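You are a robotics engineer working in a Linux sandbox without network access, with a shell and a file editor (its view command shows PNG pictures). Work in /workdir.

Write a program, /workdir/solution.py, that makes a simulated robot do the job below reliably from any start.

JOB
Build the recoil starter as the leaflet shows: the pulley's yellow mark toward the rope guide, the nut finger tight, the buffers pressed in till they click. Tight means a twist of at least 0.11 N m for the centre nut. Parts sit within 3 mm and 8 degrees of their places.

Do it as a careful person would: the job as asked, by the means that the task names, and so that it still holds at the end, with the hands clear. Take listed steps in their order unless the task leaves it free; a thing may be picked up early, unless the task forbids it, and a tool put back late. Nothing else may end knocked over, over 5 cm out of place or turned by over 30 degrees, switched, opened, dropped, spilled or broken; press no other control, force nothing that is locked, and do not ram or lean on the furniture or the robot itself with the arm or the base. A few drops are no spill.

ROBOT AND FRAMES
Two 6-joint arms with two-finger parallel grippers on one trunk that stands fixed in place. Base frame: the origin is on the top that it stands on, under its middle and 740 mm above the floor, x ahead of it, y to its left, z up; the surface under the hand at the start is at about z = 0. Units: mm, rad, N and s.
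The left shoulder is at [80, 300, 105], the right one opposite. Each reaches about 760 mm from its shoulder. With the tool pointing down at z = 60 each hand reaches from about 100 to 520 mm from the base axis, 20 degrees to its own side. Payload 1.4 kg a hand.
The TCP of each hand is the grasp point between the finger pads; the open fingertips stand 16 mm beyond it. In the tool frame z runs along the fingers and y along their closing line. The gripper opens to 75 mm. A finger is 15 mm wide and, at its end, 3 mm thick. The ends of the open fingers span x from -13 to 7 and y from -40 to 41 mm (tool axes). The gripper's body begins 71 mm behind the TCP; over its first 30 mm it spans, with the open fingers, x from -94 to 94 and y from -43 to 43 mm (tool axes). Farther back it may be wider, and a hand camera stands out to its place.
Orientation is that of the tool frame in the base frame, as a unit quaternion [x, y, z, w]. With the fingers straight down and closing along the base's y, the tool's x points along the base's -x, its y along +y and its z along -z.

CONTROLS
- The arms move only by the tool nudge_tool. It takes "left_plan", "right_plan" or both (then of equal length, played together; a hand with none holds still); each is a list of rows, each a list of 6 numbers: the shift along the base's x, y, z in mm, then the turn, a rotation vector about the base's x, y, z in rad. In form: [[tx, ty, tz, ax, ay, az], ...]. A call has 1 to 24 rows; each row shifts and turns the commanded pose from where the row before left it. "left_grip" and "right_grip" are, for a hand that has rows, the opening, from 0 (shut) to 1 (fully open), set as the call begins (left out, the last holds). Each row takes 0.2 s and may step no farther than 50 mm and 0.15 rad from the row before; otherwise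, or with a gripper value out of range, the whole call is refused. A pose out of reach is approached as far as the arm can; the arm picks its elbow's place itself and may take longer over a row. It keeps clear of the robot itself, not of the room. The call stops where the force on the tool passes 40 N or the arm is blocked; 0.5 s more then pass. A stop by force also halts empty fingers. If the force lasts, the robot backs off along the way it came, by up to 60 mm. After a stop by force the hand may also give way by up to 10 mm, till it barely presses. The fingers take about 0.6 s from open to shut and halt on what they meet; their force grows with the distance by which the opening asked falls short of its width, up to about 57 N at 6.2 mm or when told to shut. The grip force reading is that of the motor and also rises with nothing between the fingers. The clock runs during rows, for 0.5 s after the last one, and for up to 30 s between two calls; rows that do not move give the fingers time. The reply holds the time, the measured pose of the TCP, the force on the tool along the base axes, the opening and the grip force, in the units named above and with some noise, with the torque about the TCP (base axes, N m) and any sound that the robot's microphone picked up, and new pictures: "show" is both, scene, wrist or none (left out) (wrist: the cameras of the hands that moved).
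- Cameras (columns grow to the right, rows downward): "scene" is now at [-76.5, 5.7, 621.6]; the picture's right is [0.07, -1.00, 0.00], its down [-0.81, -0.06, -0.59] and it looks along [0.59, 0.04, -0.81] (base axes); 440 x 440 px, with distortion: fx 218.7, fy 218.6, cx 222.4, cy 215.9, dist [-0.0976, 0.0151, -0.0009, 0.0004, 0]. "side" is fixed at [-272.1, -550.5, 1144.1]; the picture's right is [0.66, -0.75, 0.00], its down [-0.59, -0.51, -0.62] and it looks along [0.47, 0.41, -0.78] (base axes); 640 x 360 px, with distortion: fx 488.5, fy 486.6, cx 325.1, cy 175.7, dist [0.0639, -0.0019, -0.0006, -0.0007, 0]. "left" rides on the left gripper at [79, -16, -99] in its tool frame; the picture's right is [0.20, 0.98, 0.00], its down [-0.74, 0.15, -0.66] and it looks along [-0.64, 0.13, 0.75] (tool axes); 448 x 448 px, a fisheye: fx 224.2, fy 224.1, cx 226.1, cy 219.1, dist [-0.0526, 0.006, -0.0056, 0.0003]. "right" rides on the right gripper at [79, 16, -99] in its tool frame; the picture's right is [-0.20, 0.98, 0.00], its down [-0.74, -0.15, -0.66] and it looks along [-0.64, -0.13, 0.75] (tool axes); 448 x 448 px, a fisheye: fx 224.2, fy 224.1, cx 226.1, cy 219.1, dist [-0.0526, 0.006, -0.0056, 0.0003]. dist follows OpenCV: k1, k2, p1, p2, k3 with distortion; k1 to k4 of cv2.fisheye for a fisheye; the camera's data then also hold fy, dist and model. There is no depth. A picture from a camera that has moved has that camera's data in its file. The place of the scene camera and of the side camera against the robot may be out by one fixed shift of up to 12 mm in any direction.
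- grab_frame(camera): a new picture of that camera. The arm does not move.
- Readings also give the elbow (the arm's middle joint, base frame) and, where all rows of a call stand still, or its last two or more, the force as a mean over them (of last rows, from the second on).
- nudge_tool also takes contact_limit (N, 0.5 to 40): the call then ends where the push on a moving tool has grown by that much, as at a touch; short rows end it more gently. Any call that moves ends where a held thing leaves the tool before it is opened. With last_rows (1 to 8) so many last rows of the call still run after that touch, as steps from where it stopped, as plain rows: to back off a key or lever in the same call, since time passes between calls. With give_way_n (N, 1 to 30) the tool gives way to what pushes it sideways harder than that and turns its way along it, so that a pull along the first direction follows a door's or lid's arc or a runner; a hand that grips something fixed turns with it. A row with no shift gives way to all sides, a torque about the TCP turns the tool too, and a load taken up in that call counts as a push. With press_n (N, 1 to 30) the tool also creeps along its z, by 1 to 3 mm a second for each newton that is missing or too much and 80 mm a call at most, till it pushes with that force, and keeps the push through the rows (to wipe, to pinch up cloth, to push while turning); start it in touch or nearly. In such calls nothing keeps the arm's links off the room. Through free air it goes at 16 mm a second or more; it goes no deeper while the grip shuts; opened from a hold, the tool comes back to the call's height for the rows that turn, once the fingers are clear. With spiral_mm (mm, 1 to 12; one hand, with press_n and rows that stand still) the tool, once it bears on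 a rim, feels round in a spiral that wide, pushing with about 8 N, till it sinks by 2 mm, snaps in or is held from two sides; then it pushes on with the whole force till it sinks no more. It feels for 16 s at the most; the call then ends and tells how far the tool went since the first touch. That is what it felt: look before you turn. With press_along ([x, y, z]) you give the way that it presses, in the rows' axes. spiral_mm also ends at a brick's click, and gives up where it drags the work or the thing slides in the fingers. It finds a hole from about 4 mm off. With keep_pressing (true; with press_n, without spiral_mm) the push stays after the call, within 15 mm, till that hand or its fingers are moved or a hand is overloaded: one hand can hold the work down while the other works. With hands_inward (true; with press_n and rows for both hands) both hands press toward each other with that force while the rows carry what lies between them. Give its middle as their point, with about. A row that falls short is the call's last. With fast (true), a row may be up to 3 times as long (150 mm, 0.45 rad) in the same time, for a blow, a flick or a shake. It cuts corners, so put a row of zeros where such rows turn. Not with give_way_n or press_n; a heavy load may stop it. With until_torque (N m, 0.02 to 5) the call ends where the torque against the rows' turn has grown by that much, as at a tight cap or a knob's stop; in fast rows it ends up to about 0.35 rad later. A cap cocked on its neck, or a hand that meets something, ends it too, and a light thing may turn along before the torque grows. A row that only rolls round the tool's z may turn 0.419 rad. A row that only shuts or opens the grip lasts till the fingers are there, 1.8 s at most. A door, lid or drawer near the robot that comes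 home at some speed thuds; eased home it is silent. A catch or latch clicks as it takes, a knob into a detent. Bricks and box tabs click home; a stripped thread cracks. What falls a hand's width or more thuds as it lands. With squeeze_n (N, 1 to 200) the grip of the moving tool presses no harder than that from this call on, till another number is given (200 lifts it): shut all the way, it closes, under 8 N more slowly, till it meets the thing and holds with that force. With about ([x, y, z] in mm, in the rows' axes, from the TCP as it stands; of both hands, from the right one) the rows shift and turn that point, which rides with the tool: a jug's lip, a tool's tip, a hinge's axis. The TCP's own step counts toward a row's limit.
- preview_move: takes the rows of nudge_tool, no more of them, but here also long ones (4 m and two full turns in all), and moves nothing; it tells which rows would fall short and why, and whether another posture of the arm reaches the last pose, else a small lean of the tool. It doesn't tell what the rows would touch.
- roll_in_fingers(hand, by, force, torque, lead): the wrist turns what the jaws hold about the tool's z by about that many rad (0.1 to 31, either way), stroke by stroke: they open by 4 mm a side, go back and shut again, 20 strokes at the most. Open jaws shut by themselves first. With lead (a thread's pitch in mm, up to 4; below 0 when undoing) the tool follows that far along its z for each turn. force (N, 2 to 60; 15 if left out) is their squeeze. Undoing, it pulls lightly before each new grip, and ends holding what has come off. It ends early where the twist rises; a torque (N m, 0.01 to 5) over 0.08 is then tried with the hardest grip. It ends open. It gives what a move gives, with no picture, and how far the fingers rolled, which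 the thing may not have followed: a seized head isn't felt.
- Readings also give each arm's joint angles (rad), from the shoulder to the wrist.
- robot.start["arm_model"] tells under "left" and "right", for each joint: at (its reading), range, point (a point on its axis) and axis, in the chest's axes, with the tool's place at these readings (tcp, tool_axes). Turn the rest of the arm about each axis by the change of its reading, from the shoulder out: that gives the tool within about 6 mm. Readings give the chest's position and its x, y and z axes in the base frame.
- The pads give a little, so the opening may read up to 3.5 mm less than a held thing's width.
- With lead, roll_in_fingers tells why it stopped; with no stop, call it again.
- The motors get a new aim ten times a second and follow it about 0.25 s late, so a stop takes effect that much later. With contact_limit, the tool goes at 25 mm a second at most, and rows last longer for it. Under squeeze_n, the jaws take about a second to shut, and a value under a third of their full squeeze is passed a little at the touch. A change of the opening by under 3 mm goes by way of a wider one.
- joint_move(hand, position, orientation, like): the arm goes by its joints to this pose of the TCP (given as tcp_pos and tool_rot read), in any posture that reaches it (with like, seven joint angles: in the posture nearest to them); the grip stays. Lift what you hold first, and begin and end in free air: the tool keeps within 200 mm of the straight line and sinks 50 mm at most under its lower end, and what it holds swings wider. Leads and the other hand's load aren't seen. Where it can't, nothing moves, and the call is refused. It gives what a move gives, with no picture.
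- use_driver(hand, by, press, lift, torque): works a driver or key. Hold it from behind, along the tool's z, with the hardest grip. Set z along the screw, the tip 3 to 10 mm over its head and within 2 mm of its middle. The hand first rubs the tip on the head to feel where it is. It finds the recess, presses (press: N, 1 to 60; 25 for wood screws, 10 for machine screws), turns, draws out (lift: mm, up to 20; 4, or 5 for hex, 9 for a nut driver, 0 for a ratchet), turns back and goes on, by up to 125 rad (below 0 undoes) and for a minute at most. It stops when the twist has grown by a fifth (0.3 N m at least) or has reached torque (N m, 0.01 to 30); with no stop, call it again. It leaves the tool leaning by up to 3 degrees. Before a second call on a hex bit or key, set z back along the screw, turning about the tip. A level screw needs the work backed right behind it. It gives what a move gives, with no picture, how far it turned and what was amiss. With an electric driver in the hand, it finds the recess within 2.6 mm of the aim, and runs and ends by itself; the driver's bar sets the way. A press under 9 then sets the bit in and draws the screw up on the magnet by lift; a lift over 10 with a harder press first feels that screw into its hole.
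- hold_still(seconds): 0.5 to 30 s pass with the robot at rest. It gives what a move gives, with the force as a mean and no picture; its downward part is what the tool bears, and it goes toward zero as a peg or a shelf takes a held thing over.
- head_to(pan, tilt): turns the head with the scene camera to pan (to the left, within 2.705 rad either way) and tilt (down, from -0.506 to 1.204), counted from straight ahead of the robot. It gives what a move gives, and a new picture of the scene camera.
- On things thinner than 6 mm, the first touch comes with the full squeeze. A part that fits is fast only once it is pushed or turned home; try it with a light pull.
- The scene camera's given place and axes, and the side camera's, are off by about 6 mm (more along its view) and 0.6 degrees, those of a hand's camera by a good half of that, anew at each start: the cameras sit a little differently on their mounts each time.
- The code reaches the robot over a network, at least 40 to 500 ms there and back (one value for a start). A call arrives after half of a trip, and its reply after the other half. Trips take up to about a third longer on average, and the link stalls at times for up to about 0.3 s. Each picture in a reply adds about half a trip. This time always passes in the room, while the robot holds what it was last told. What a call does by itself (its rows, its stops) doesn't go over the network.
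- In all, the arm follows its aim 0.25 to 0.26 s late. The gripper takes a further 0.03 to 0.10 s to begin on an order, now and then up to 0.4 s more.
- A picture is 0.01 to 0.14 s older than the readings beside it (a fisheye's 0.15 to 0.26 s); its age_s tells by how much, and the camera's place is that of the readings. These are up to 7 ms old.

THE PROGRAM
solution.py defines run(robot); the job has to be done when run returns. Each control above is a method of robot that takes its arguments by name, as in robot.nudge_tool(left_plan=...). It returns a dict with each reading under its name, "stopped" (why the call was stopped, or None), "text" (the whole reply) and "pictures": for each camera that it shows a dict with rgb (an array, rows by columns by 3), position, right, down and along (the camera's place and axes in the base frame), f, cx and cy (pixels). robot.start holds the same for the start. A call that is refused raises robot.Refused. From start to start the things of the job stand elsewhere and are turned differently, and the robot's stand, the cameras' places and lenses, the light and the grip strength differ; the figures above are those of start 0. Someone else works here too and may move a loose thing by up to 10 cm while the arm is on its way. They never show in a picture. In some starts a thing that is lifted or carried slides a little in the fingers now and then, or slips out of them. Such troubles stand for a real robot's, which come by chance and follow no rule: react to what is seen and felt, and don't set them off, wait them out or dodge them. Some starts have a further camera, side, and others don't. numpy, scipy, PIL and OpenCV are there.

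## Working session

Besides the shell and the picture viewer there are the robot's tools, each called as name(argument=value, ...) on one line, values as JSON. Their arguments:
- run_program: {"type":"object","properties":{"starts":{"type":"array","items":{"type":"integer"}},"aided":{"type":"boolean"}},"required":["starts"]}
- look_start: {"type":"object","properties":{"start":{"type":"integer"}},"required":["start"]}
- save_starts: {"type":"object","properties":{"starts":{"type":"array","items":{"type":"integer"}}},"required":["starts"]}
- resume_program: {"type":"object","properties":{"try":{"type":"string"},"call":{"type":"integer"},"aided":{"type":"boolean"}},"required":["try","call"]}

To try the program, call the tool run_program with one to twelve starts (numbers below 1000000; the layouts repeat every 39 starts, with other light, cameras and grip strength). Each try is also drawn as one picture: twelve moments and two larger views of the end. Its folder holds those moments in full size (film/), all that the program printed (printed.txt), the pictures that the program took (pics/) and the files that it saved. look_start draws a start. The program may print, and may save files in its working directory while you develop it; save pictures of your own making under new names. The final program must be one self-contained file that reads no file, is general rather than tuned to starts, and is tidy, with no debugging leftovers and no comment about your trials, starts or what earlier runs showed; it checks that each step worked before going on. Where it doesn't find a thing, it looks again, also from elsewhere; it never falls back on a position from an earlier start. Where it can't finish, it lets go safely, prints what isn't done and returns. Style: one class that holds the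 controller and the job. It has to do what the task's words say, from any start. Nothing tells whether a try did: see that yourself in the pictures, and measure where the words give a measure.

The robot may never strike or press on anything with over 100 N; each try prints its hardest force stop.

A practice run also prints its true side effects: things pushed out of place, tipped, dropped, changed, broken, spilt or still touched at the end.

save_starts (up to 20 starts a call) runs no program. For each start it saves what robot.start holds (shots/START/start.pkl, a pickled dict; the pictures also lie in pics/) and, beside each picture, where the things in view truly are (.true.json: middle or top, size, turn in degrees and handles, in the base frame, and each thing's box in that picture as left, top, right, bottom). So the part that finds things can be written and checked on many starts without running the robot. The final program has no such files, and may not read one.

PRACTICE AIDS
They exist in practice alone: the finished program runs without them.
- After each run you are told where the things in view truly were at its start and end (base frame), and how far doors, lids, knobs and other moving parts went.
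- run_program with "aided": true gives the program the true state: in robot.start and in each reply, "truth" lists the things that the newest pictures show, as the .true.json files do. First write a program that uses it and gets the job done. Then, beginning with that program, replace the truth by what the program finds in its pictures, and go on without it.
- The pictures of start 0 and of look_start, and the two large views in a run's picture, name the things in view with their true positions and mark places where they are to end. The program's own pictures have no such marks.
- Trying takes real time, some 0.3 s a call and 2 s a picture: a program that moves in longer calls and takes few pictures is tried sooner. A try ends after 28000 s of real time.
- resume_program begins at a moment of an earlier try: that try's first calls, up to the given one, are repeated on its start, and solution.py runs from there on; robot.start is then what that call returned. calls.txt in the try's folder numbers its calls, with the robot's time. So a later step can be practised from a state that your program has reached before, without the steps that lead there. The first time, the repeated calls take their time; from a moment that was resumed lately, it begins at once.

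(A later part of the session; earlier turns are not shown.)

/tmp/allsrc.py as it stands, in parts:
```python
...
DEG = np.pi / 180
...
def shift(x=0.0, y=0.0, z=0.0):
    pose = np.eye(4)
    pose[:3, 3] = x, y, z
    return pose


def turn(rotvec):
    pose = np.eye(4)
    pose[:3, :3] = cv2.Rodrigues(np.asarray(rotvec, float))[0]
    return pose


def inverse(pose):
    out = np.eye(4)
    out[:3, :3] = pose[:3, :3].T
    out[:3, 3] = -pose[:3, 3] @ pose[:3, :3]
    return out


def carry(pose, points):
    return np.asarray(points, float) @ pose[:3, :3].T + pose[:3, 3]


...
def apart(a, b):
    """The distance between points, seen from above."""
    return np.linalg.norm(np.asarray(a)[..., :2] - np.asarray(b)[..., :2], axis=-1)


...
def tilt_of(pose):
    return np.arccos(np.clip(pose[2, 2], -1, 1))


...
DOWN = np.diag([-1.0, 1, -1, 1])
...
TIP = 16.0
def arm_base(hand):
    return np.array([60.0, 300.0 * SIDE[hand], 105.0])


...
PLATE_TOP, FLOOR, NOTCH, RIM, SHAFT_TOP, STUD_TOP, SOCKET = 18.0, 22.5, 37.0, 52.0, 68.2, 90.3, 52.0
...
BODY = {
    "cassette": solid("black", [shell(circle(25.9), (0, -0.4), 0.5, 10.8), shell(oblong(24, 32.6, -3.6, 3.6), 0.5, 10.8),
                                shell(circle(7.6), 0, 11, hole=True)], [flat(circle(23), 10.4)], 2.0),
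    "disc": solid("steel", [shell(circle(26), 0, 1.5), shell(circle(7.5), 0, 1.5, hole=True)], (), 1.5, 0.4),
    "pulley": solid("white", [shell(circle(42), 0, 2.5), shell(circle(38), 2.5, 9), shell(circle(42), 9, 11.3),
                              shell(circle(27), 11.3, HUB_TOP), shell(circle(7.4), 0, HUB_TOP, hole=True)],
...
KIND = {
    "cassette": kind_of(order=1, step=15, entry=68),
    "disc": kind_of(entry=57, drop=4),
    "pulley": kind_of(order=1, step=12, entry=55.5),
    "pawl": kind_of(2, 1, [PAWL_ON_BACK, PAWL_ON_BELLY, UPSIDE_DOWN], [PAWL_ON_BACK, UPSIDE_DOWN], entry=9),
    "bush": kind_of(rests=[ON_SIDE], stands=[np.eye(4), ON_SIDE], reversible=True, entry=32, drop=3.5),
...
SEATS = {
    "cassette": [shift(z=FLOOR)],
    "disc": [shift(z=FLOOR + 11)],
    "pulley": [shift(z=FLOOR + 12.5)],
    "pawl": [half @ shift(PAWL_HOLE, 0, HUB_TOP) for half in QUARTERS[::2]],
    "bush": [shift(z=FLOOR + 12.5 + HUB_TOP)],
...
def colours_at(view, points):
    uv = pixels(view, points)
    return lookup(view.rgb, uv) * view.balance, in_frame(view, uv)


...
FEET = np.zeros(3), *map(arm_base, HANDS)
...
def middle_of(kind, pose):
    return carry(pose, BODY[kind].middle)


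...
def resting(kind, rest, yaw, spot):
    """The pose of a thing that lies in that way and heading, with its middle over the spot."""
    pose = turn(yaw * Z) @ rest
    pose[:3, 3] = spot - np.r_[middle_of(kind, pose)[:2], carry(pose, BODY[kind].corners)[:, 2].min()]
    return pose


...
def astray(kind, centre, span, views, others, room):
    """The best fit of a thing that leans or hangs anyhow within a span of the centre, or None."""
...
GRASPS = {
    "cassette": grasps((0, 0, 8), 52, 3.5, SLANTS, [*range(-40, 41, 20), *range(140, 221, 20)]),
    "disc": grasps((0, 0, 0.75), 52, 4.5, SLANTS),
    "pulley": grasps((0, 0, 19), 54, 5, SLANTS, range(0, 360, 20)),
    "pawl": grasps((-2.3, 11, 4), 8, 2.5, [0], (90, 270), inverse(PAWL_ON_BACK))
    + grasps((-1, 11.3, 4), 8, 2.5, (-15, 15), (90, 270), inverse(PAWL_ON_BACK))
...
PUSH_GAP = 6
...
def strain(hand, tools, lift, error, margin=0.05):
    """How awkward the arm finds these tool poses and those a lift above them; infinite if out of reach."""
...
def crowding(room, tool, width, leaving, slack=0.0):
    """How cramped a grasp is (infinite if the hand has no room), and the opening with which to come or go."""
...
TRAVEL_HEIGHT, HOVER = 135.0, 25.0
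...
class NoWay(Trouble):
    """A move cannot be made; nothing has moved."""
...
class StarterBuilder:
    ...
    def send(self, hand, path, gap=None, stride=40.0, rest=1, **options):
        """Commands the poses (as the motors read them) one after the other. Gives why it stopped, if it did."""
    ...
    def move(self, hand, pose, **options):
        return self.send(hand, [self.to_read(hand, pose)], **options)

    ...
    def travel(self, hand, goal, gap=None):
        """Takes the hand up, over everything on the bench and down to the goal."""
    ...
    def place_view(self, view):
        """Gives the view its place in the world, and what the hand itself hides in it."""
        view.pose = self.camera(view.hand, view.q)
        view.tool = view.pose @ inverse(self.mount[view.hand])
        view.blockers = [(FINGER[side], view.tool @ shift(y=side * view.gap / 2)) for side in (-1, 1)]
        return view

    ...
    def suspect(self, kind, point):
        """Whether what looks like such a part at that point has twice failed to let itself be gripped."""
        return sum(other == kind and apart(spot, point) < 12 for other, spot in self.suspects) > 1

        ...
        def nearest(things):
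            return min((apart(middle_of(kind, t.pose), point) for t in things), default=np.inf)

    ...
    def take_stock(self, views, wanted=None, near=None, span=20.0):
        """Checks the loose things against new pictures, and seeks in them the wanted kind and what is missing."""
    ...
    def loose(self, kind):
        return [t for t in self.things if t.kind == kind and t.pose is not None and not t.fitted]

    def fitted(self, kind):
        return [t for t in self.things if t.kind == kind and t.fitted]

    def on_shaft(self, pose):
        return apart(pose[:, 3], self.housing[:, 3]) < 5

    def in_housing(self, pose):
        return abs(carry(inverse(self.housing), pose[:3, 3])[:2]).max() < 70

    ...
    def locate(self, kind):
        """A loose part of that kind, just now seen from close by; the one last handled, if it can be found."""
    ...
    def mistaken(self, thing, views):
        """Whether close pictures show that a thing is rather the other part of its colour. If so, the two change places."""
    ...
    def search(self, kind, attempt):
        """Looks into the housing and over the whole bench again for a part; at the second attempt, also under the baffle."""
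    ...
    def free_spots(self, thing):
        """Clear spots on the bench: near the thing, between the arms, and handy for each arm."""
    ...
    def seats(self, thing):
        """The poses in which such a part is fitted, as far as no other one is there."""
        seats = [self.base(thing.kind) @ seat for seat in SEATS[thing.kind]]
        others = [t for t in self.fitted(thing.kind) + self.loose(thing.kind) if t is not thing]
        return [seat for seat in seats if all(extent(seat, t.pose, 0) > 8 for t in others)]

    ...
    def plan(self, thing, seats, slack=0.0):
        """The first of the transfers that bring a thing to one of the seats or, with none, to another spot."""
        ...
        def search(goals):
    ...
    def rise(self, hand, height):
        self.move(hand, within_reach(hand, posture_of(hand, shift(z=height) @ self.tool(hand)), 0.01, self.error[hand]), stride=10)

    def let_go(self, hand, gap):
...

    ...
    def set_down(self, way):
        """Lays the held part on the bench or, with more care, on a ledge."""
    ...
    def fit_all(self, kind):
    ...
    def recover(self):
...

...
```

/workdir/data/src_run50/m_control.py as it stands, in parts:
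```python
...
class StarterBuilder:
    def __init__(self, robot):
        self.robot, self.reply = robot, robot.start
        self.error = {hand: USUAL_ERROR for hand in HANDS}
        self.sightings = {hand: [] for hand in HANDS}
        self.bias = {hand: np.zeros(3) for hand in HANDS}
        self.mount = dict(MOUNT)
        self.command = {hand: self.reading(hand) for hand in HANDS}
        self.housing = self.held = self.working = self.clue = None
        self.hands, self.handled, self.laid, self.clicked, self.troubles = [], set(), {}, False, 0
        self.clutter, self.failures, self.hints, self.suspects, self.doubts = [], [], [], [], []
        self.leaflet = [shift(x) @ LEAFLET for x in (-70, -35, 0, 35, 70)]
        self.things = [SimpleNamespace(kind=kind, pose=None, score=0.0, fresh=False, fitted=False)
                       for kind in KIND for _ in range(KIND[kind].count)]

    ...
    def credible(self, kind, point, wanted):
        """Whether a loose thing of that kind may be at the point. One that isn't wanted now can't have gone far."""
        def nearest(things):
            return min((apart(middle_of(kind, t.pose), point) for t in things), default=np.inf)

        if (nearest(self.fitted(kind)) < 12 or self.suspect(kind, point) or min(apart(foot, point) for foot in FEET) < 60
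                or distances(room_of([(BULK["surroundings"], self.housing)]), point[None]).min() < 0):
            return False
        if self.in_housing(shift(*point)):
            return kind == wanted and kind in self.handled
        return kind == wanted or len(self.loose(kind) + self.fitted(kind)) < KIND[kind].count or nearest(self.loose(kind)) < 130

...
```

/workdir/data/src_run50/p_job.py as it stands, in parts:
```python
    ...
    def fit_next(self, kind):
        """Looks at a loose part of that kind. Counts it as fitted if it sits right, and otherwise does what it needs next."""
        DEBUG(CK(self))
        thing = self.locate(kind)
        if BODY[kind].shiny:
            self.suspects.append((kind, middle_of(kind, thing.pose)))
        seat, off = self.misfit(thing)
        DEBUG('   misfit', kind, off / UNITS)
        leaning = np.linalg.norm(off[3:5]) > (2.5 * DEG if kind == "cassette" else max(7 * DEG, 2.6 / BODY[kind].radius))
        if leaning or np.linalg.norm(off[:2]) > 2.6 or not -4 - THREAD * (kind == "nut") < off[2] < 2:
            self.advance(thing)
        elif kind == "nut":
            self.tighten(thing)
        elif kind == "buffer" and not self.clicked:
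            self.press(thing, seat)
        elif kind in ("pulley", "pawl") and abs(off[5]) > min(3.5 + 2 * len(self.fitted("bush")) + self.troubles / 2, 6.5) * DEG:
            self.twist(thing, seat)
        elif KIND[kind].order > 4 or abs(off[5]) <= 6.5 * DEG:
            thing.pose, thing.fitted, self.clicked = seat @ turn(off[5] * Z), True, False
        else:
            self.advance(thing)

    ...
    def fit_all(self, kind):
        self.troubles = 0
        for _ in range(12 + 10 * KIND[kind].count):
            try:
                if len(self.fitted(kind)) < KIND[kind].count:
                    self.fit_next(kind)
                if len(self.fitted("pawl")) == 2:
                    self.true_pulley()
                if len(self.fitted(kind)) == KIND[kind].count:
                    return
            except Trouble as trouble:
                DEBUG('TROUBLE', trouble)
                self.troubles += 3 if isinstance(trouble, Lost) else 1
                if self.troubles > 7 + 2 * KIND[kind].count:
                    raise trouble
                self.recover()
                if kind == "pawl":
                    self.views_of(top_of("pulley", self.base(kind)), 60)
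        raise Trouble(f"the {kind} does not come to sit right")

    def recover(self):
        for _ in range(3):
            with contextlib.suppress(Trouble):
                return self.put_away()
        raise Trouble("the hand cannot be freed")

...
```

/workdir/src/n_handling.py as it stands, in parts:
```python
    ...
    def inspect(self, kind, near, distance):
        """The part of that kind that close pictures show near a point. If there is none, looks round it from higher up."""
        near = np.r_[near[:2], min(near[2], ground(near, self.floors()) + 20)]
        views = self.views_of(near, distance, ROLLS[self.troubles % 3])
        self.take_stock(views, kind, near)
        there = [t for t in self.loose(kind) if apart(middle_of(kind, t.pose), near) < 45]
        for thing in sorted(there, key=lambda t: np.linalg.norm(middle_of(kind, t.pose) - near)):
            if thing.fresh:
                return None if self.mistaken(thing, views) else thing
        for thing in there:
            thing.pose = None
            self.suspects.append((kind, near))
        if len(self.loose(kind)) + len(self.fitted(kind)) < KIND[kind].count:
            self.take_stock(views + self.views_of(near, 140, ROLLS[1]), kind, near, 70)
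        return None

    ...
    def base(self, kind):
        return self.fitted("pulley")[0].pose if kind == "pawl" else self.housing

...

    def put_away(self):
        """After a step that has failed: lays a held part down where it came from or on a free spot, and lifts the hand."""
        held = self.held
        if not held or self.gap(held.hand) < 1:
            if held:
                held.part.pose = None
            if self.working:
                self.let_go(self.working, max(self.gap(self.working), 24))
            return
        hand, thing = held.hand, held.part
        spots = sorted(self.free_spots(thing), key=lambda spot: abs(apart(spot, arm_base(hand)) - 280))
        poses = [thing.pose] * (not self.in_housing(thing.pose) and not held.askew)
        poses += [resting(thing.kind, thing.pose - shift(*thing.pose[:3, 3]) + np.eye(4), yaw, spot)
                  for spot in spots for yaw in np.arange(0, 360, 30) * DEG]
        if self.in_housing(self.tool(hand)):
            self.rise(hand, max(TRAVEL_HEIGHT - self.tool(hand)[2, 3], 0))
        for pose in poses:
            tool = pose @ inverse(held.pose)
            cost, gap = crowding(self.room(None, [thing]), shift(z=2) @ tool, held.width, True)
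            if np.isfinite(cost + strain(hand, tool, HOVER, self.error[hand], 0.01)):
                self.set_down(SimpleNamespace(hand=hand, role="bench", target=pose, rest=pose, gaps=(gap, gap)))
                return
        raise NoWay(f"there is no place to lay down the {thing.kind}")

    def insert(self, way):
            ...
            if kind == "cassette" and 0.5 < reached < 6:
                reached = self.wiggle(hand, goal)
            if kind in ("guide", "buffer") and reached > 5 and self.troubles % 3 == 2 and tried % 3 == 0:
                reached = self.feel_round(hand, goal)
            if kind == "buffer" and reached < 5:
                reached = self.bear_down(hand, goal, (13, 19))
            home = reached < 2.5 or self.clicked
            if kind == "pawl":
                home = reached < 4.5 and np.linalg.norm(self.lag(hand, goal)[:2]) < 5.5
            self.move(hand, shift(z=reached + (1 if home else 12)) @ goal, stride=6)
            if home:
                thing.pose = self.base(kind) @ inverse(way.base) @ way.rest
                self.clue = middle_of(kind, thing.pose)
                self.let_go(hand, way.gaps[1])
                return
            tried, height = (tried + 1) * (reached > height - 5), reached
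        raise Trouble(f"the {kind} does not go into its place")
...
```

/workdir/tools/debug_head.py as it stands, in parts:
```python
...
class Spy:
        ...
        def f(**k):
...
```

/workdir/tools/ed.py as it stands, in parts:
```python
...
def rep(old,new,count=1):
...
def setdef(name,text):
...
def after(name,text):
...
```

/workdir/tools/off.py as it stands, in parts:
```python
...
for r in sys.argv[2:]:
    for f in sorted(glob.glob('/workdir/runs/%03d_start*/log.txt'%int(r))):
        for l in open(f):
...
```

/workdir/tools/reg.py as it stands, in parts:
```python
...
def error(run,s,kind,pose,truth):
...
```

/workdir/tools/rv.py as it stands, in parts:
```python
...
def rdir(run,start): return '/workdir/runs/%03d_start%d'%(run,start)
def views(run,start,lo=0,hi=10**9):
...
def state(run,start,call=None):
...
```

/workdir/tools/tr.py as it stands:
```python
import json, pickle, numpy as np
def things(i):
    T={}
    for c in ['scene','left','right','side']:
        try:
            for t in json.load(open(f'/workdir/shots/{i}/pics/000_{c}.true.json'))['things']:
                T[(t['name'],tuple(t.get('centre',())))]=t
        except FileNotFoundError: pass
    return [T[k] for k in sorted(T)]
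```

```bash
cd /workdir && cat > /tmp/e.py <<'EOF'
from ed import *
setdef('put_away','''    def still_holding(self):
        """Whether a part that has slid is still in the fingers. They may have shut on nothing, or on the shaft."""
        hand = self.held.hand
        self.send(hand, [], rest=6)
        self.held.askew, self.held.width = True, self.gap(hand) + 2
        fingers = carry(self.tool(hand), np.outer(np.arange(-20, TIP + 1, 4), Z))
        at_shaft = (apart(fingers, self.housing[:3, 3]) < 10) & (fingers[:, 2] < STUD_TOP + 3)
        return self.gap(hand) > 1 and not at_shaft.any()

    def lay_bys(self):
        """Tool poses for laying the held part down, each with its opening: first as it lay before, then as it hangs."""
        held, thing = self.held, self.held.part
        room, yaws = self.room(None, [thing]), np.arange(0, 360, 30) * DEG
        spots = sorted(self.free_spots(thing), key=lambda spot: abs(apart(spot, arm_base(held.hand)) - 280))
        poses = [thing.pose] * (not self.in_housing(thing.pose) and not held.askew)
        poses += [resting(thing.kind, thing.pose - shift(*thing.pose[:3, 3]) + np.eye(4), yaw, spot) for spot in spots for yaw in yaws]
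        height = max(carry(held.pose, BODY[thing.kind].corners)[:, 2].max(), TIP + 1)
        upright = [shift(*spot + height * Z) @ turn(yaw * Z) @ DOWN for yaw in yaws for spot in spots]
        for tools in ([pose @ inverse(held.pose) for pose in poses], upright):
            options = ((tool, *crowding(room, shift(z=2) @ tool, held.width, True)) for tool in tools
                       if np.isfinite(strain(held.hand, tool, HOVER, self.error[held.hand], 0.01)))
            yield from itertools.islice(((tool, gap) for tool, cost, gap in options if np.isfinite(cost)), 5)

    def put_away(self):
        """After a step that has failed: lays a held part down where it came from or on a free spot, and lifts the hand."""
        hand = self.working
        if self.held and not self.held.gap and not self.still_holding():
            self.held.part.pose, self.held = None, None
        if not self.held:
            clamped = self.gap(hand) > 1 and self.reply[hand + "_grip_force"] > 5
            return self.let_go(hand, max(self.gap(hand) + 10 * clamped, PUSH_GAP))
        if self.in_housing(self.tool(hand)):
            self.rise(hand, max(TRAVEL_HEIGHT - self.tool(hand)[2, 3], 0))
        for tool, gap in self.lay_bys():
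            pose = tool @ self.held.pose
            with contextlib.suppress(NoWay):
                self.set_down(SimpleNamespace(hand=hand, role="bench", target=pose, rest=pose, gaps=(gap, gap)))
            if not self.held:
                return None
        raise NoWay(f"there is no place to lay down the {self.held.part.kind}")
''')
rep('''    def recover(self):
        for _ in range(3):
            with contextlib.suppress(Trouble):
                return self.put_away()
''','''    def recover(self):
        for _ in range(3):
            with contextlib.suppress(Trouble):
                return self.working and self.put_away()
''')
rep('''        if (nearest(self.fitted(kind)) < 12 or self.suspect(kind, point) or min(apart(foot, point) for foot in FEET) < 60
''','''        at_foot = min(apart(foot, point) for foot in FEET) < (30 if BODY[kind].colour in ("green", "blue") else 48)
        if (nearest(self.fitted(kind)) < 12 or self.suspect(kind, point) or at_foot
''')
rep('''self.troubles += 3 if isinstance(trouble, Lost) else 1''','''self.troubles += 4 + KIND[kind].count if isinstance(trouble, Lost) else 1''')
rep('''            if thing.fresh:
                return None if self.mistaken(thing, views) else thing''','''            if thing.fresh and not (kind == "disc" and self.is_cassette_top(thing.pose, views)):
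                return None if self.mistaken(thing, views) else thing''')
after('inspect','''    def is_cassette_top(self, pose, views):
        """Whether what looks like a disc that has fallen onto the shaft is only the darker top of the cassette."""
        if not self.on_shaft(pose) or "disc" in self.laid and self.on_shaft(shift(*self.laid["disc"])):
            return False
        face = np.array([carry(pose @ turn(angle * Z), np.outer((12, 16, 20, 23), X)) for angle in np.arange(0, 360, 18) * DEG])
        return min(np.median(colours_at(view, face)[0][..., 1]) for view in views) < 86
''')
EOF
./py /tmp/e.py; cat /tmp/g1.txt /tmp/g2.txt; grep -h "located" runs/04[1-3]_start*/log.txt | sed 's/[][]/ /g' | awk '{for(i=1;i<=NF;i++) if($i=="located"){k=$(i+1);x=$(i+3);y=$(i+4)}; d1=sqrt((x-60)^2+(y-300)^2); d2=sqrt((x-60)^2+(y+300)^2); d3=sqrt(x*x+y*y); m=d1<d2?d1:d2; m=m<d3?m:d3; if(m<75) print k,x,y,m}' | head; ./py tools/ed.py tighten
```

```text
22 51 1 ['--g', 'G'] 4
57 53 1 ['--g', '--g'] 3
14 49 1 ['--g', '--g'] 3
19 51 3 ['----', 'G'] 2
73 48 1 ['--g', '--g'] 3
11 52 1 ['---p', '--g'] 8
60 45 3 ['--g', 'G'] 3
4 49 2 ['----', '---p'] 11
20 48 1 ['--g', 'G'] 3
54 51 2 ['---p', '---p'] 10
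62 54 3 ['--g', 'G'] 2
4 58 3 ['--g', '--g'] 2
63 52 3 ['--g', 'G'] 2
39 46 3 ['--g', 'G'] 2
nut 17.38 -331.45 52.9676
nut 16.77 -329.28 52.2126
nut 17.23 -328.56 51.429
nut 17.02 -328.44 51.5375
nut 17.49 -328.65 51.2633
buffer 111.17 -297.55 51.2286
    def tighten(self, nut):
        """Runs the nut down its thread, stroke by stroke, and inches on from where it binds till it is tight."""
        way = self.wrench_way(nut)
        hand, (end, start) = way.hand, way.span
        flats = heading(nut.pose[:, 0]) - heading(self.housing[:, 0])
        yaw, height = start - (start - flats) % FLAT, min(middle_of("nut", nut.pose)[2] - 6 - NUT_SEAT, THREAD)
        nut.pose = self.housing @ shift(z=NUT_SEAT + max(height, 0)) @ turn(yaw * Z)
        axis = shift(*(self.grip(nut, way) - nut.pose)[:2, 3]) @ self.housing
        self.held, frictions, binding = None, [], False

        def standing(press=0.0):
            return axis @ shift(z=NUT_SEAT + max(height, 0) - press) @ turn(yaw * Z)

        while height > -0.5 * THREAD:
            if yaw - end < INCH:
                self.move(hand, standing() @ way.grasp, gap=way.gaps[0], rest=2)
                back = (start - yaw) // FLAT * FLAT
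                self.swing(hand, standing(), way.grasp, back)
                yaw += back
                self.trim(hand, self.lag(hand, standing() @ way.grasp))
                self.move(hand, standing() @ way.grasp, gap=0, rest=5)
            if self.gap(hand) < 10:
                raise Trouble("the fingers have lost the nut")
            turned, guard = (-INCH, {}) if binding else (end - yaw, {"until_torque": TIGHT})
            stopped = self.swing(hand, standing(3), way.grasp, turned, squeeze_n=200, **guard)
            if stopped:
                now = heading((inverse(axis) @ self.tool(hand) @ inverse(way.grasp))[:, 0])
                turned = wrapped(now - yaw - turned / 2) + turned / 2
            yaw, height = yaw + turned, height + LEAD * min(turned, -0.3) / (2 * np.pi)
            torque = self.twisting(hand) if binding else self.reply[hand + "_torque"][2]
            twist = torque - np.median(frictions or [0.04])
            DEBUG('stroke', stopped, turned / DEG, height, 'gap', self.gap(hand), twist, self.reply[hand + '_wrist_force'], self.lag(hand, standing() @ way.grasp) / UNITS)
            if binding and twist > TIGHT - 0.02:
                self.move(hand, self.tool(hand))
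                self.let_go(hand, way.gaps[1])
                nut.pose, nut.fitted = standing(), height < 1.5
                return
            if not (binding or stopped):
                frictions.append(torque)
            binding = bool(stopped) or twist > 0.3 * TIGHT
        raise Trouble("the nut does not get tight")
```

```bash
cd /workdir && cat > /tmp/e.py <<'EOF'
from ed import *
rep('''(30 if BODY[kind].colour in ("green", "blue") else 48)''','''(30 if BODY[kind].colour in ("green", "blue", "brass") else 60)''')
rep('''                return self.working and self.put_away()
''','''                return self.put_away()
''')
rep('''            with contextlib.suppress(Trouble):
                self.recover()
        for doubt in self.doubts:
            print(f"In doubt: {doubt}.")
        if self.working:
''','''            if self.working:
                with contextlib.suppress(Trouble):
                    self.recover()
        for doubt in self.doubts:
            print(f"In doubt: {doubt}.")
        if self.working:
''')
rep('''        return self.fitted("pulley")[0].pose if kind == "pawl" else self.housing''',
'''        return next(t.pose for t in self.things if t.kind == "pulley") if kind == "pawl" else self.housing''')
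setdef('advance','''    def take_out(self, kind, spot):
        """Moves the loose part that lies at a spot in the housing onto the bench, if that can be done."""
        self.clue, self.troubles = spot, 0
        for _ in range(7):
            try:
                thing = self.locate(kind)
                if not self.in_housing(thing.pose):
                    return
                self.advance(thing, [])
            except Lost:
                return
            except Trouble:
                self.troubles += 1
                self.recover()

    def dig_out(self, thing):
        """Takes the pulley out, with the pawls on it, to get at a part that has fallen down beside it, and fits it again."""
        pulley = self.fitted("pulley")[0]
        riders = [(pawl, inverse(pulley.pose) @ pawl.pose) for pawl in self.fitted("pawl")]
        steps = [(self.take_out, part.kind, middle_of(part.kind, part.pose)) for part in (pulley, thing)] + [(self.fit_all, "pulley")]
        self.plan(pulley, [])
        pulley.fitted, self.may_dig = False, False
        for step, *arguments in steps:
            step(*arguments)
            for pawl, place in riders * (pulley.pose is not None):
                pawl.pose = pulley.pose @ place

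    def advance(self, thing, seats):
        """Moves a part on toward one of the seats. Where the fingers have no room, moves the part or its neighbours aside."""
        neighbours = self.neighbours(thing)
        on_it = [other for distance, other in neighbours if distance < 5 and BODY[other.kind].radius < BODY[thing.kind].radius]
        sunk = thing.kind in ("pawl", "bush") and self.in_housing(thing.pose) and middle_of(thing.kind, thing.pose)[2] < NOTCH + 3
        remedies = [(self.dig_out, thing)] if sunk and self.may_dig and self.troubles > 2 and not self.fitted("bush") else []
        remedies += [(self.set_aside, other, thing) for other in on_it] + [(self.transfer, thing, seats)]
        remedies += [(self.offer_hole, thing)] * (thing.kind == "pawl" and bool(seats)) + [(self.push, thing, 8)]
        remedies += [(self.set_aside, other, thing) for distance, other in neighbours if distance < 70]
        remedies += [(self.transfer, thing, seats, 3.0), (self.push, thing, -10), (self.push, thing, -10, min(self.troubles, 5))]
        for remedy, *arguments in remedies:
            try:
                return remedy(*arguments)
            except NoWay:
                if self.held or thing.pose is None or remedy == self.dig_out and not self.may_dig:
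                    raise
        raise NoWay(f"there is no way to take the {thing.kind}")
''')
rep('''self.advance(thing)\n''','''self.advance(thing, self.seats(thing))\n''',2)
rep('''                if len(self.fitted("pawl")) == 2:
''','''                if len(self.fitted("pawl")) == 2 and self.fitted("pulley"):
''')
rep('''                if self.troubles > 7 + 2 * KIND[kind].count:
''','''                if self.troubles > 7 + 2 * KIND[kind].count or kind in ("pawl", "bush") and not self.fitted("pulley"):
''')
rep('''        self.hands, self.handled, self.laid, self.clicked, self.troubles = [], set(), {}, False, 0
''','''        self.hands, self.handled, self.laid = [], set(), {}
        self.clicked, self.may_dig, self.troubles = False, True, 0
''')
EOF
./py /tmp/e.py; ./build; ./py tools/lint.py; sed -n '40,70p' tools/feas.py | cut -c1-200; cat tools/fake.py | cut -c1-220
```

```text
2443 solution.py
unused __init__
attrs set()
[]
        push(t,g); b.story+='P' if g>0 else 'Q'; m=shift(*middle_of(t.kind,t.pose)); t.pose=m@turn(np.random.normal(0,.5)*Z)@inverse(m)@t.pose
    def tw(t,p): b.plan(t,[p]); b.move_with_pawls(t,p); b.story+='T'
    b.twist=tw; b.grip=grip; b.insert=b.set_down=put; b.push=pushed
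def one(b,t):
    b.story=''; b.now=k=t.kind; at=middle_of(k,t.pose)[:2].round().astype(int).tolist(); bad=0
    for n in range(10):
        try: b.advance(t)
        except Trouble as e:
            b.story+='!'; bad+=1; b.held=None
            if bad>2: return [f'**{k}{at}:{b.story}:{e}**']
        if t.fitted: return [f'{k}{at}:{b.story}']*(n>(k=='pawl'))
    return [f'**{k}{at}:{b.story}:loop**']
def play(i,kinds=None,move=None):
    b=layout(i); rig(b); out=[]
    for k in SEATS:
        for t in b.loose(k):
            if not kinds or k in kinds:
                if move is not None:
                    for _ in range(200):
                        a=move.uniform(0,7); m=shift(*middle_of(k,t.pose)); p=m@shift(*carry(turn(a*Z),move.uniform(30,100)*X))@turn(move.normal(0,.4)*Z)@inverse(m)@t.pose
                        p=shift(z=-carry(p,BODY[k].corners)[:,2].min())@p
                        if distances(b.room(None,[t]),middle_of(k,p)[None])[1:].min()>BODY[k].radius+3: t.pose=p; break
                out+=one(b,t)
            if not t.fitted: t.pose=None; t.pose=b.seats(t)[0]; t.fitted=True
    return out+[b.robot.previews]
if __name__=='__main__':
    dev._LOG[0]=open('v/log.txt','w'); K=os.environ.get('K'); M=os.environ.get('MOVE')
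    for i in map(int,sys.argv[1:]) if sys.argv[1:] else range(39):
        t=time.time(); DEBUG('START',i)
        if M: r=np.random.default_rng(i); o=play(i%39,[r.choice(list(SEATS)+['pawl','pawl'])],r)
        else: o=play(i,K and K.split(','))
from dev import *
class Fake:
    class Refused(Exception): pass
    def __init__(s,i): s.start=pickle.load(open(f'/workdir/shots/{i}/start.pkl','rb')); s.r=dict(s.start); s.n=0
    def nudge_tool(s,**k):
        for h in HANDS:
            T=shift(*s.r[h+'_tcp_pos']); T[:3,:3]=Rotation.from_quat(s.r[h+'_tool_rot']).as_matrix()
            for r in k.get(h+'_plan',[]): T=stepped(T,np.array(r)); s.n+=1; assert leeway(backward(h,T))>0
            s.r[h+'_tcp_pos']=T[:3,3].tolist(); s.r[h+'_tool_rot']=Rotation.from_matrix(T[:3,:3]).as_quat().tolist()
        s.r['stopped']=None; return s.r
    def preview_move(s,**k):
        s.previews=getattr(s,'previews',0)+1
        for h in HANDS:
            T=shift(*s.r[h+'_tcp_pos']); T[:3,:3]=Rotation.from_quat(s.r[h+'_tool_rot']).as_matrix(); bad=[]
            for r in k.get(h+'_plan',[]):
                T=stepped(T,np.array(r)); bad.append(clearances(ORACLE,hand_balls(25),T).min()<0 or (posture_of(h,T)[1]<125 and T[2,3]<100))
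            if any(bad): return {'text':'would meet'+' no clear posture'*bool(bad[-1])}
        return {'text':''}
ORACLE=room_of([([drum(float(os.environ.get('OR',60)),0,170)],shift(*arm_base(h)[:2])) for h in HANDS])
```

```bash
cd /workdir && cat > /tmp/g.py <<'EOF'
from rv import *
import time,re
G=astray.__globals__; G['DEBUG']=lambda *a:0; G['CK']=lambda *a:0; G['TRUE']=lambda *a:0
def load(s,k,pat='plan pawl'):
    L=open(rdir(49,s)+'/log.txt').read(); c=[int(x) for x in re.findall(r'\[c(\d+)[^\]]*\] '+pat,L)][k]
    b=state(49,s,c); b.story=''; b.take_stock=lambda *a:None; b.views_of=lambda *a:[]
    def grip(t,way):
        b.travel(way.hand,shift(z=HOVER)@t.pose@way.grasp,way.gaps[0]); b.move(way.hand,t.pose@way.grasp)
        b.held=SimpleNamespace(part=t,hand=way.hand,pose=inverse(way.grasp),gap=way.width,width=way.width,askew=False); b.reply[way.hand+'_finger_gap']=way.width
        b.story+=' %s>%s'%(t.kind,way.role)
    def locate(k):
        near,b.clue=b.clue,None
        return min(b.loose(k),key=lambda t:apart(t.pose[:3,3],near) if near is not None else not b.in_housing(t.pose))
    b.grip=grip; b.locate=locate; b.check_hold=lambda:SimpleNamespace(drift=np.eye(4))
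    return b
if sys.argv[1]=='1':
  for s,k,pat in ((203,2,'plan pawl'),(205,2,'plan pawl'),(202,0,'plan bush'),(212,0,'plan pawl')):
    b=load(s,k,pat); kind=pat[5:]; th=b.loose(kind)[0]; th.pose=resting(kind,KIND[kind].rests[1],0.3,carry(b.housing,(48,15,FLOOR))); b.troubles=3; t=time.time()
    try: b.advance(th,b.seats(th)); b.story+=' |'; b.fit_all(kind)
    except Trouble as e: print('T',e)
    print(s,b.story,[(t.kind,(inverse(b.housing)@t.pose)[:3,3].round().tolist()) for t in b.things if t.fitted][2:],round(time.time()-t),flush=True)
else:
  for s,k,pat,slip in ((205,3,'plan pawl',0),(203,1,'plan pawl',8),(210,0,'plan disc',0.2),(200,0,'plan pulley',0),(200,0,'plan baffle',0),(212,0,'plan buffer',9)):
    b=load(s,k,pat); kind=pat[5:]; th=b.locate(kind); way=b.plan(th,b.seats(th)); b.grip(th,way); b.rise(way.hand,25); t=time.time()
    b.travel(way.hand,shift(z=KIND[kind].entry+16)@way.target@way.grasp); b.held.askew=True
    if slip: b.held.gap=0; b.reply[way.hand+'_finger_gap']=slip
    b.recover(); print(s,b.story,b.held,b.tool(way.hand)[:3,2:].T.round(1).tolist(),th.pose is not None and (middle_of(kind,th.pose).round(),round(tilt_of(th.pose)/DEG)),round(time.time()-t),flush=True)
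  b=state(49,203,250); vs=views(49,203,180,247)
  d=SimpleNamespace(pose=b.housing@SEATS['disc'][0]); b.laid={}
  print([(v.call,b.is_cassette_top(d.pose,[v])) for v in vs])
EOF
(timeout 100 ./py /tmp/g.py 1 > /tmp/g1.txt 2>&1 &); timeout 100 ./py /tmp/g.py 2 2>&1 | tail -12 | cut -c1-300; sleep 8; tail -12 /tmp/g1.txt | cut -c1-400
```

```text
205  pawl>seat None [[-0.0, -0.0, -1.0], [76.3, -119.2, 44.8]] (array([  69., -119.,    7.]), 53) 2
203  pawl>seat None [[-0.0, -0.0, -1.0], [342.0, -298.3, 46.7]] (array([ 348., -299.,    8.]), 41) 2
210  disc>seat None [[-0.0, 0.0, -1.0], [325.6, 146.9, 143.7]] False 0
200  pulley>seat None [[0.0, 0.2, -1.0], [108.1, 19.3, 53.6]] (array([108.,  23.,  12.]), 0) 3
200  baffle>seat None [[-0.0, 0.0, -1.0], [387.1, -284.1, 43.5]] (array([ 426., -259.,    8.]), 0) 0
212  buffer>seat None [[0.0, -0.0, -1.0], [361.3, -300.4, 53.2]] (array([ 361., -300.,   11.]), 0) 0
[(189, np.True_), (193, np.True_), (197, np.True_), (202, np.True_), (208, np.True_), (217, np.True_), (237, np.False_), (241, np.False_), (245, np.True_)]
203  pulley>bench pawl>bench pulley>seat | pawl>ledge pawl>seat [('pulley', [0.0, 0.0, 35.0]), ('pawl', [18.0, -0.0, 58.0]), ('pawl', [-18.0, -0.0, 58.0])] 14
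```

```bash
cd /workdir && tail -4 /tmp/g1.txt | cut -c1-300; cat > /tmp/t.py <<'EOF'
from dev import *
import re,collections
G=GRASPS["pawl"]; homes=[]
for run in (43,45,46,49):
  for d in sorted(glob.glob('/workdir/runs/%03d_start*'%run)):
    if d.endswith('046_start112'): continue
    L=open(d+'/log.txt').read().replace('np.float64','').split('\n'); cur=None
    for l in L:
        if ' plan ' in l:
            m=re.findall(r"\('(\w)', (\d+), '(\w)', (\d+), \[([^\]]*)\]",l); cur=None
            if ' plan pawl' in l and len(m)>1 and m[1][2]=='s': cur=dict(g=int(m[1][3]),f=[],h=[],d=d[-12:],last='')
        elif cur and 'in hand' in l: cur['h'].append((float(l.split()[5]),*np.array(re.search(r'\d \[([^\]]*)\]',l).group(1).split(),float)))
        elif cur and 'lower' in l: cur['last']=re.search(r'\d \[([^\]]*)\]',l).group(1)
        elif cur and 'insert pawl' in l: cur['f'].append([float(x) for x in l.split()[5:8]])
        elif cur and cur['f'] and ('misfit pawl' in l or 'TROUBLE' in l):
            p=round(np.degrees(np.arccos(-G[cur['g']].pose[2,2])))
            if 'misfit' in l: homes.append((cur['f'][-1][2],p))
            if len(cur['f'])>3: print(cur['d'],p,'ok' if 'misfit' in l else 'FAIL',[round(f[2],1) for f in cur['f']],'hand',[(h[0],round(h[5])) for h in cur['h']][:7].__repr__().replace('np.float64',''))
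            cur=None
print(sorted(round(h,1) for h,p in homes if p>50)); print(sorted(round(h,1) for h,p in homes if p<50))
EOF
./py /tmp/t.py; ./py tools/ed.py fit_in_hand
```

```text
203  pulley>bench pawl>bench pulley>seat | pawl>ledge pawl>seat [('pulley', [0.0, 0.0, 35.0]), ('pawl', [18.0, -0.0, 58.0]), ('pawl', [-18.0, -0.0, 58.0])] 14
205  pulley>bench pawl>bench pulley>seat | pawl>ledge pawl>ledge pawl>seat [('pulley', [0.0, 0.0, 35.0]), ('pawl', [-18.0, 0.0, 58.0]), ('pawl', [18.0, 0.0, 58.0])] 14
043_start109 61 FAIL [3.4, 7.3, 7.7, 7.8, 7.7, 7.6, 7.7, 7.7, 7.7, 7.7, 7.4, 7.7, 7.5] hand [(0.49, 0), (0.37, 0), (0.34, 0), (0.39, 0), (0.36, 0), (0.33, 0), (0.37, 0)]
043_start109 61 ok [5.0, 8.0, 7.8, 7.7, 8.3, 8.2, 8.0, 8.2, 7.7, 3.4, 7.6, 0.4] hand [(0.41, 0), (0.29, 0), (0.22, 0), (0.22, 0), (0.28, 0), (0.21, 0)]
/043_start19 45 ok [6.4, 6.1, 6.4, 6.5, 1.6] hand [(0.48, 12), (0.44, 0), (0.5, -1)]
/043_start20 53 ok [7.4, 7.3, 7.2, -0.4] hand [(0.48, -1), (0.57, -1)]
/043_start22 61 ok [8.2, 7.8, 8.8, 8.7, 7.9, 8.4, 8.1, 8.0, 0.3] hand [(0.39, 0), (0.21, 0), (0.19, 0), (0.24, 0), (0.18, 0)]
/043_start32 61 ok [7.5, 7.1, 7.2, -0.4] hand [(0.45, 0), (0.36, 0)]
045_start105 57 ok [7.8, 7.7, 8.1, 0.3] hand [(0.49, 0), (0.52, 1)]
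/045_start25 53 ok [7.4, 7.1, 7.1, -0.6] hand [(0.58, -1), (0.61, -1)]
046_start195 61 ok [8.3, 8.1, 8.1, -0.2] hand [(0.54, 0), (0.41, 0)]
/046_start51 53 ok [7.1, 7.1, 7.4, 6.4, 7.7, 0.5] hand [(0.39, -1), (0.42, 0), (0.39, 0)]
/046_start85 41 FAIL [10.7, 7.5, 9.8, 10.0, 10.0, 9.9, 6.6, 7.0, 10.0, 6.8, 6.7, 6.4, 6.8] hand [(0.03, 0), (0.02, 0), (0.02, 0), (0.02, 0), (0.05, 0), (0.04, 0), (0.03, 0)]
049_start203 53 ok [6.8, 7.0, 7.0, 6.9, 7.2, 7.0, 6.8, 6.9, 7.2, -0.4] hand [(0.63, -5), (0.5, 0), (0.46, 0), (0.49, 0), (0.5, 0)]
049_start205 53 FAIL [7.2, 7.2, 6.9, 6.8, 6.5, 6.5, 6.9, 6.7, 6.9, 6.7, 6.6, 7.0, 6.4] hand [(0.45, 0), (0.39, 0), (0.47, -1), (0.32, 0), (0.32, 0), (0.34, 0), (0.34, 0)]
049_start229 53 FAIL [6.2, 6.3, 6.5, 6.4, 6.3, 6.4, 6.3, 5.9, 6.5, 6.4, 6.3, 6.7, 6.4] hand [(0.5, -1), (0.42, 0), (0.47, 0), (0.38, 0), (0.34, 0), (0.32, 0), (0.38, 0)]
[-0.7, -0.6, -0.6, -0.5, -0.4, -0.4, -0.4, -0.4, -0.4, -0.4, -0.3, -0.3, -0.2, -0.2, -0.2, -0.2, -0.2, -0.2, -0.2, -0.2, -0.1, -0.1, -0.1, -0.1, -0.1, -0.0, 0.0, 0.1, 0.1, 0.2, 0.3, 0.3, 0.4, 0.5, 0.5, 0.5, 0.8, 1.1, 1.1, 1.4]
[-1.4, -1.2, -0.9, -0.7, -0.7, -0.6, -0.6, -0.6, -0.5, -0.5, -0.5, -0.5, -0.5, -0.4, -0.4, -0.4, -0.3, -0.3, -0.3, -0.2, -0.2, -0.1, -0.1, -0.1, -0.1, -0.0, 0.0, -0.0, -0.0, -0.0, 0.1, 0.1, 0.1, 0.2, 0.2, 0.3, 0.3, 0.3, 0.4, 0.4, 0.4, 0.5, 0.5, 0.6, 0.6, 0.7, 0.7, 0.9, 1.0, 1.4, 1.6, 1.8, 2.6]
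def fit_in_hand(kind, pose, view, others):
    """The fit, in the tool's frame, of a part that may have slid or swung between the fingers."""
    body = BODY[kind]
    best = fit(body, pose, [view], spread(0.7, 0.3, 0.5, 1, 1.5, 1.5), (5, 4, 3, 2, 1.5), others)
    across = unit(np.cross(middle_of(kind, pose) - view.pose[:3, 3], Y))
    slid = max((fit(body, shift(*slide * across + 12 * Z) @ turn(swing * DEG * Y) @ shift(z=-12) @ pose, [view],
                    spread(2, 0.3, 2, 1, 8, 2), (6, 5, 4, 3, 2, 1.5), others, pose)
                for slide in (-8, -4, 0, 4, 8) for swing in (-14, 0, 14)), key=lambda f: f.score)
    return slid if slid.score > max(1.15 * best.score + 0.03, 0.36) else best
```

```bash
cd /workdir && cat > /tmp/e.py <<'EOF'
from ed import *
rep('''home = reached < 4.5 and np.linalg.norm''','''home = reached < (3 if self.troubles < 4 else 4.5) and np.linalg.norm''')
EOF
./py /tmp/e.py; ./build; tail -4 /tmp/g1.txt | cut -c1-300; cat > /tmp/t.py <<'EOF'
from rv import *
from tr import things
for i in range(39):
    for t in things(i):
        k=NAME.get(t['name'])
        if k in SEATS:
            d=min(apart(f,np.array(t['centre'])) for f in FEET)
            if d<88: print(i,k,np.round(t['centre']),round(d),end=' | ')
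G=astray.__globals__; G['DEBUG']=lambda *a:0
b=state(49,229,150); vs=[b.place_view(v) for v in views(49,229,0,137)]
b.handled=set(); b.take_stock(vs); print([(middle_of('buffer',t.pose).round(),round(t.score,2)) for t in b.loose('buffer')])
EOF
timeout 120 ./py /tmp/t.py; ./py tools/ed.py try_travel
```

```text
2443 solution.py
203  pulley>bench pawl>bench pulley>seat | pawl>ledge pawl>seat [('pulley', [0.0, 0.0, 35.0]), ('pawl', [18.0, -0.0, 58.0]), ('pawl', [-18.0, -0.0, 58.0])] 14
205  pulley>bench pawl>bench pulley>seat | pawl>ledge pawl>ledge pawl>seat [('pulley', [0.0, 0.0, 35.0]), ('pawl', [-18.0, 0.0, 58.0]), ('pawl', [18.0, 0.0, 58.0])] 14
202  pulley>bench bush>bench pulley>seat | bush>bench bush>seat [('pulley', [0.0, 0.0, 35.0]), ('pawl', [-18.0, 0.0, 58.0]), ('pawl', [18.0, 0.0, 58.0]), ('bush', [0.0, 0.0, 67.0])] 10
7 bush [ 135. -317.    5.] 77 | 18 buffer [ 23. -77.  11.] 80 | 27 buffer [ 33. -75.  11.] 82 | 34 buffer [ 129. -298.   11.] 69 | [(array([ 170., -224.,    9.]), np.float64(0.85)), (array([187.,   8.,  10.]), np.float64(0.83)), (array([ 384., -189.,   11.]), np.float64(0.66)), (array([ 110., -299.,    8.]), np.float64(0.59))]
    def try_travel(self, hand, goal):
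        try:
            self.travel(hand, goal, FULL_GAP)
        except Trouble:
            DEBUG('   no travel', hand, goal[:3, 3], sys.exc_info()[1])
            return False
        return True
```

```bash
cd /workdir && ./build; ./py tools/lint.py; cp -r src data/src_run51; cp solution.py data/final_run51.py; md5sum solution.py
```

```text
2443 solution.py
unused __init__
attrs set()
[]
4f8320e491cd3a2085151545be0440e4  solution.py
```

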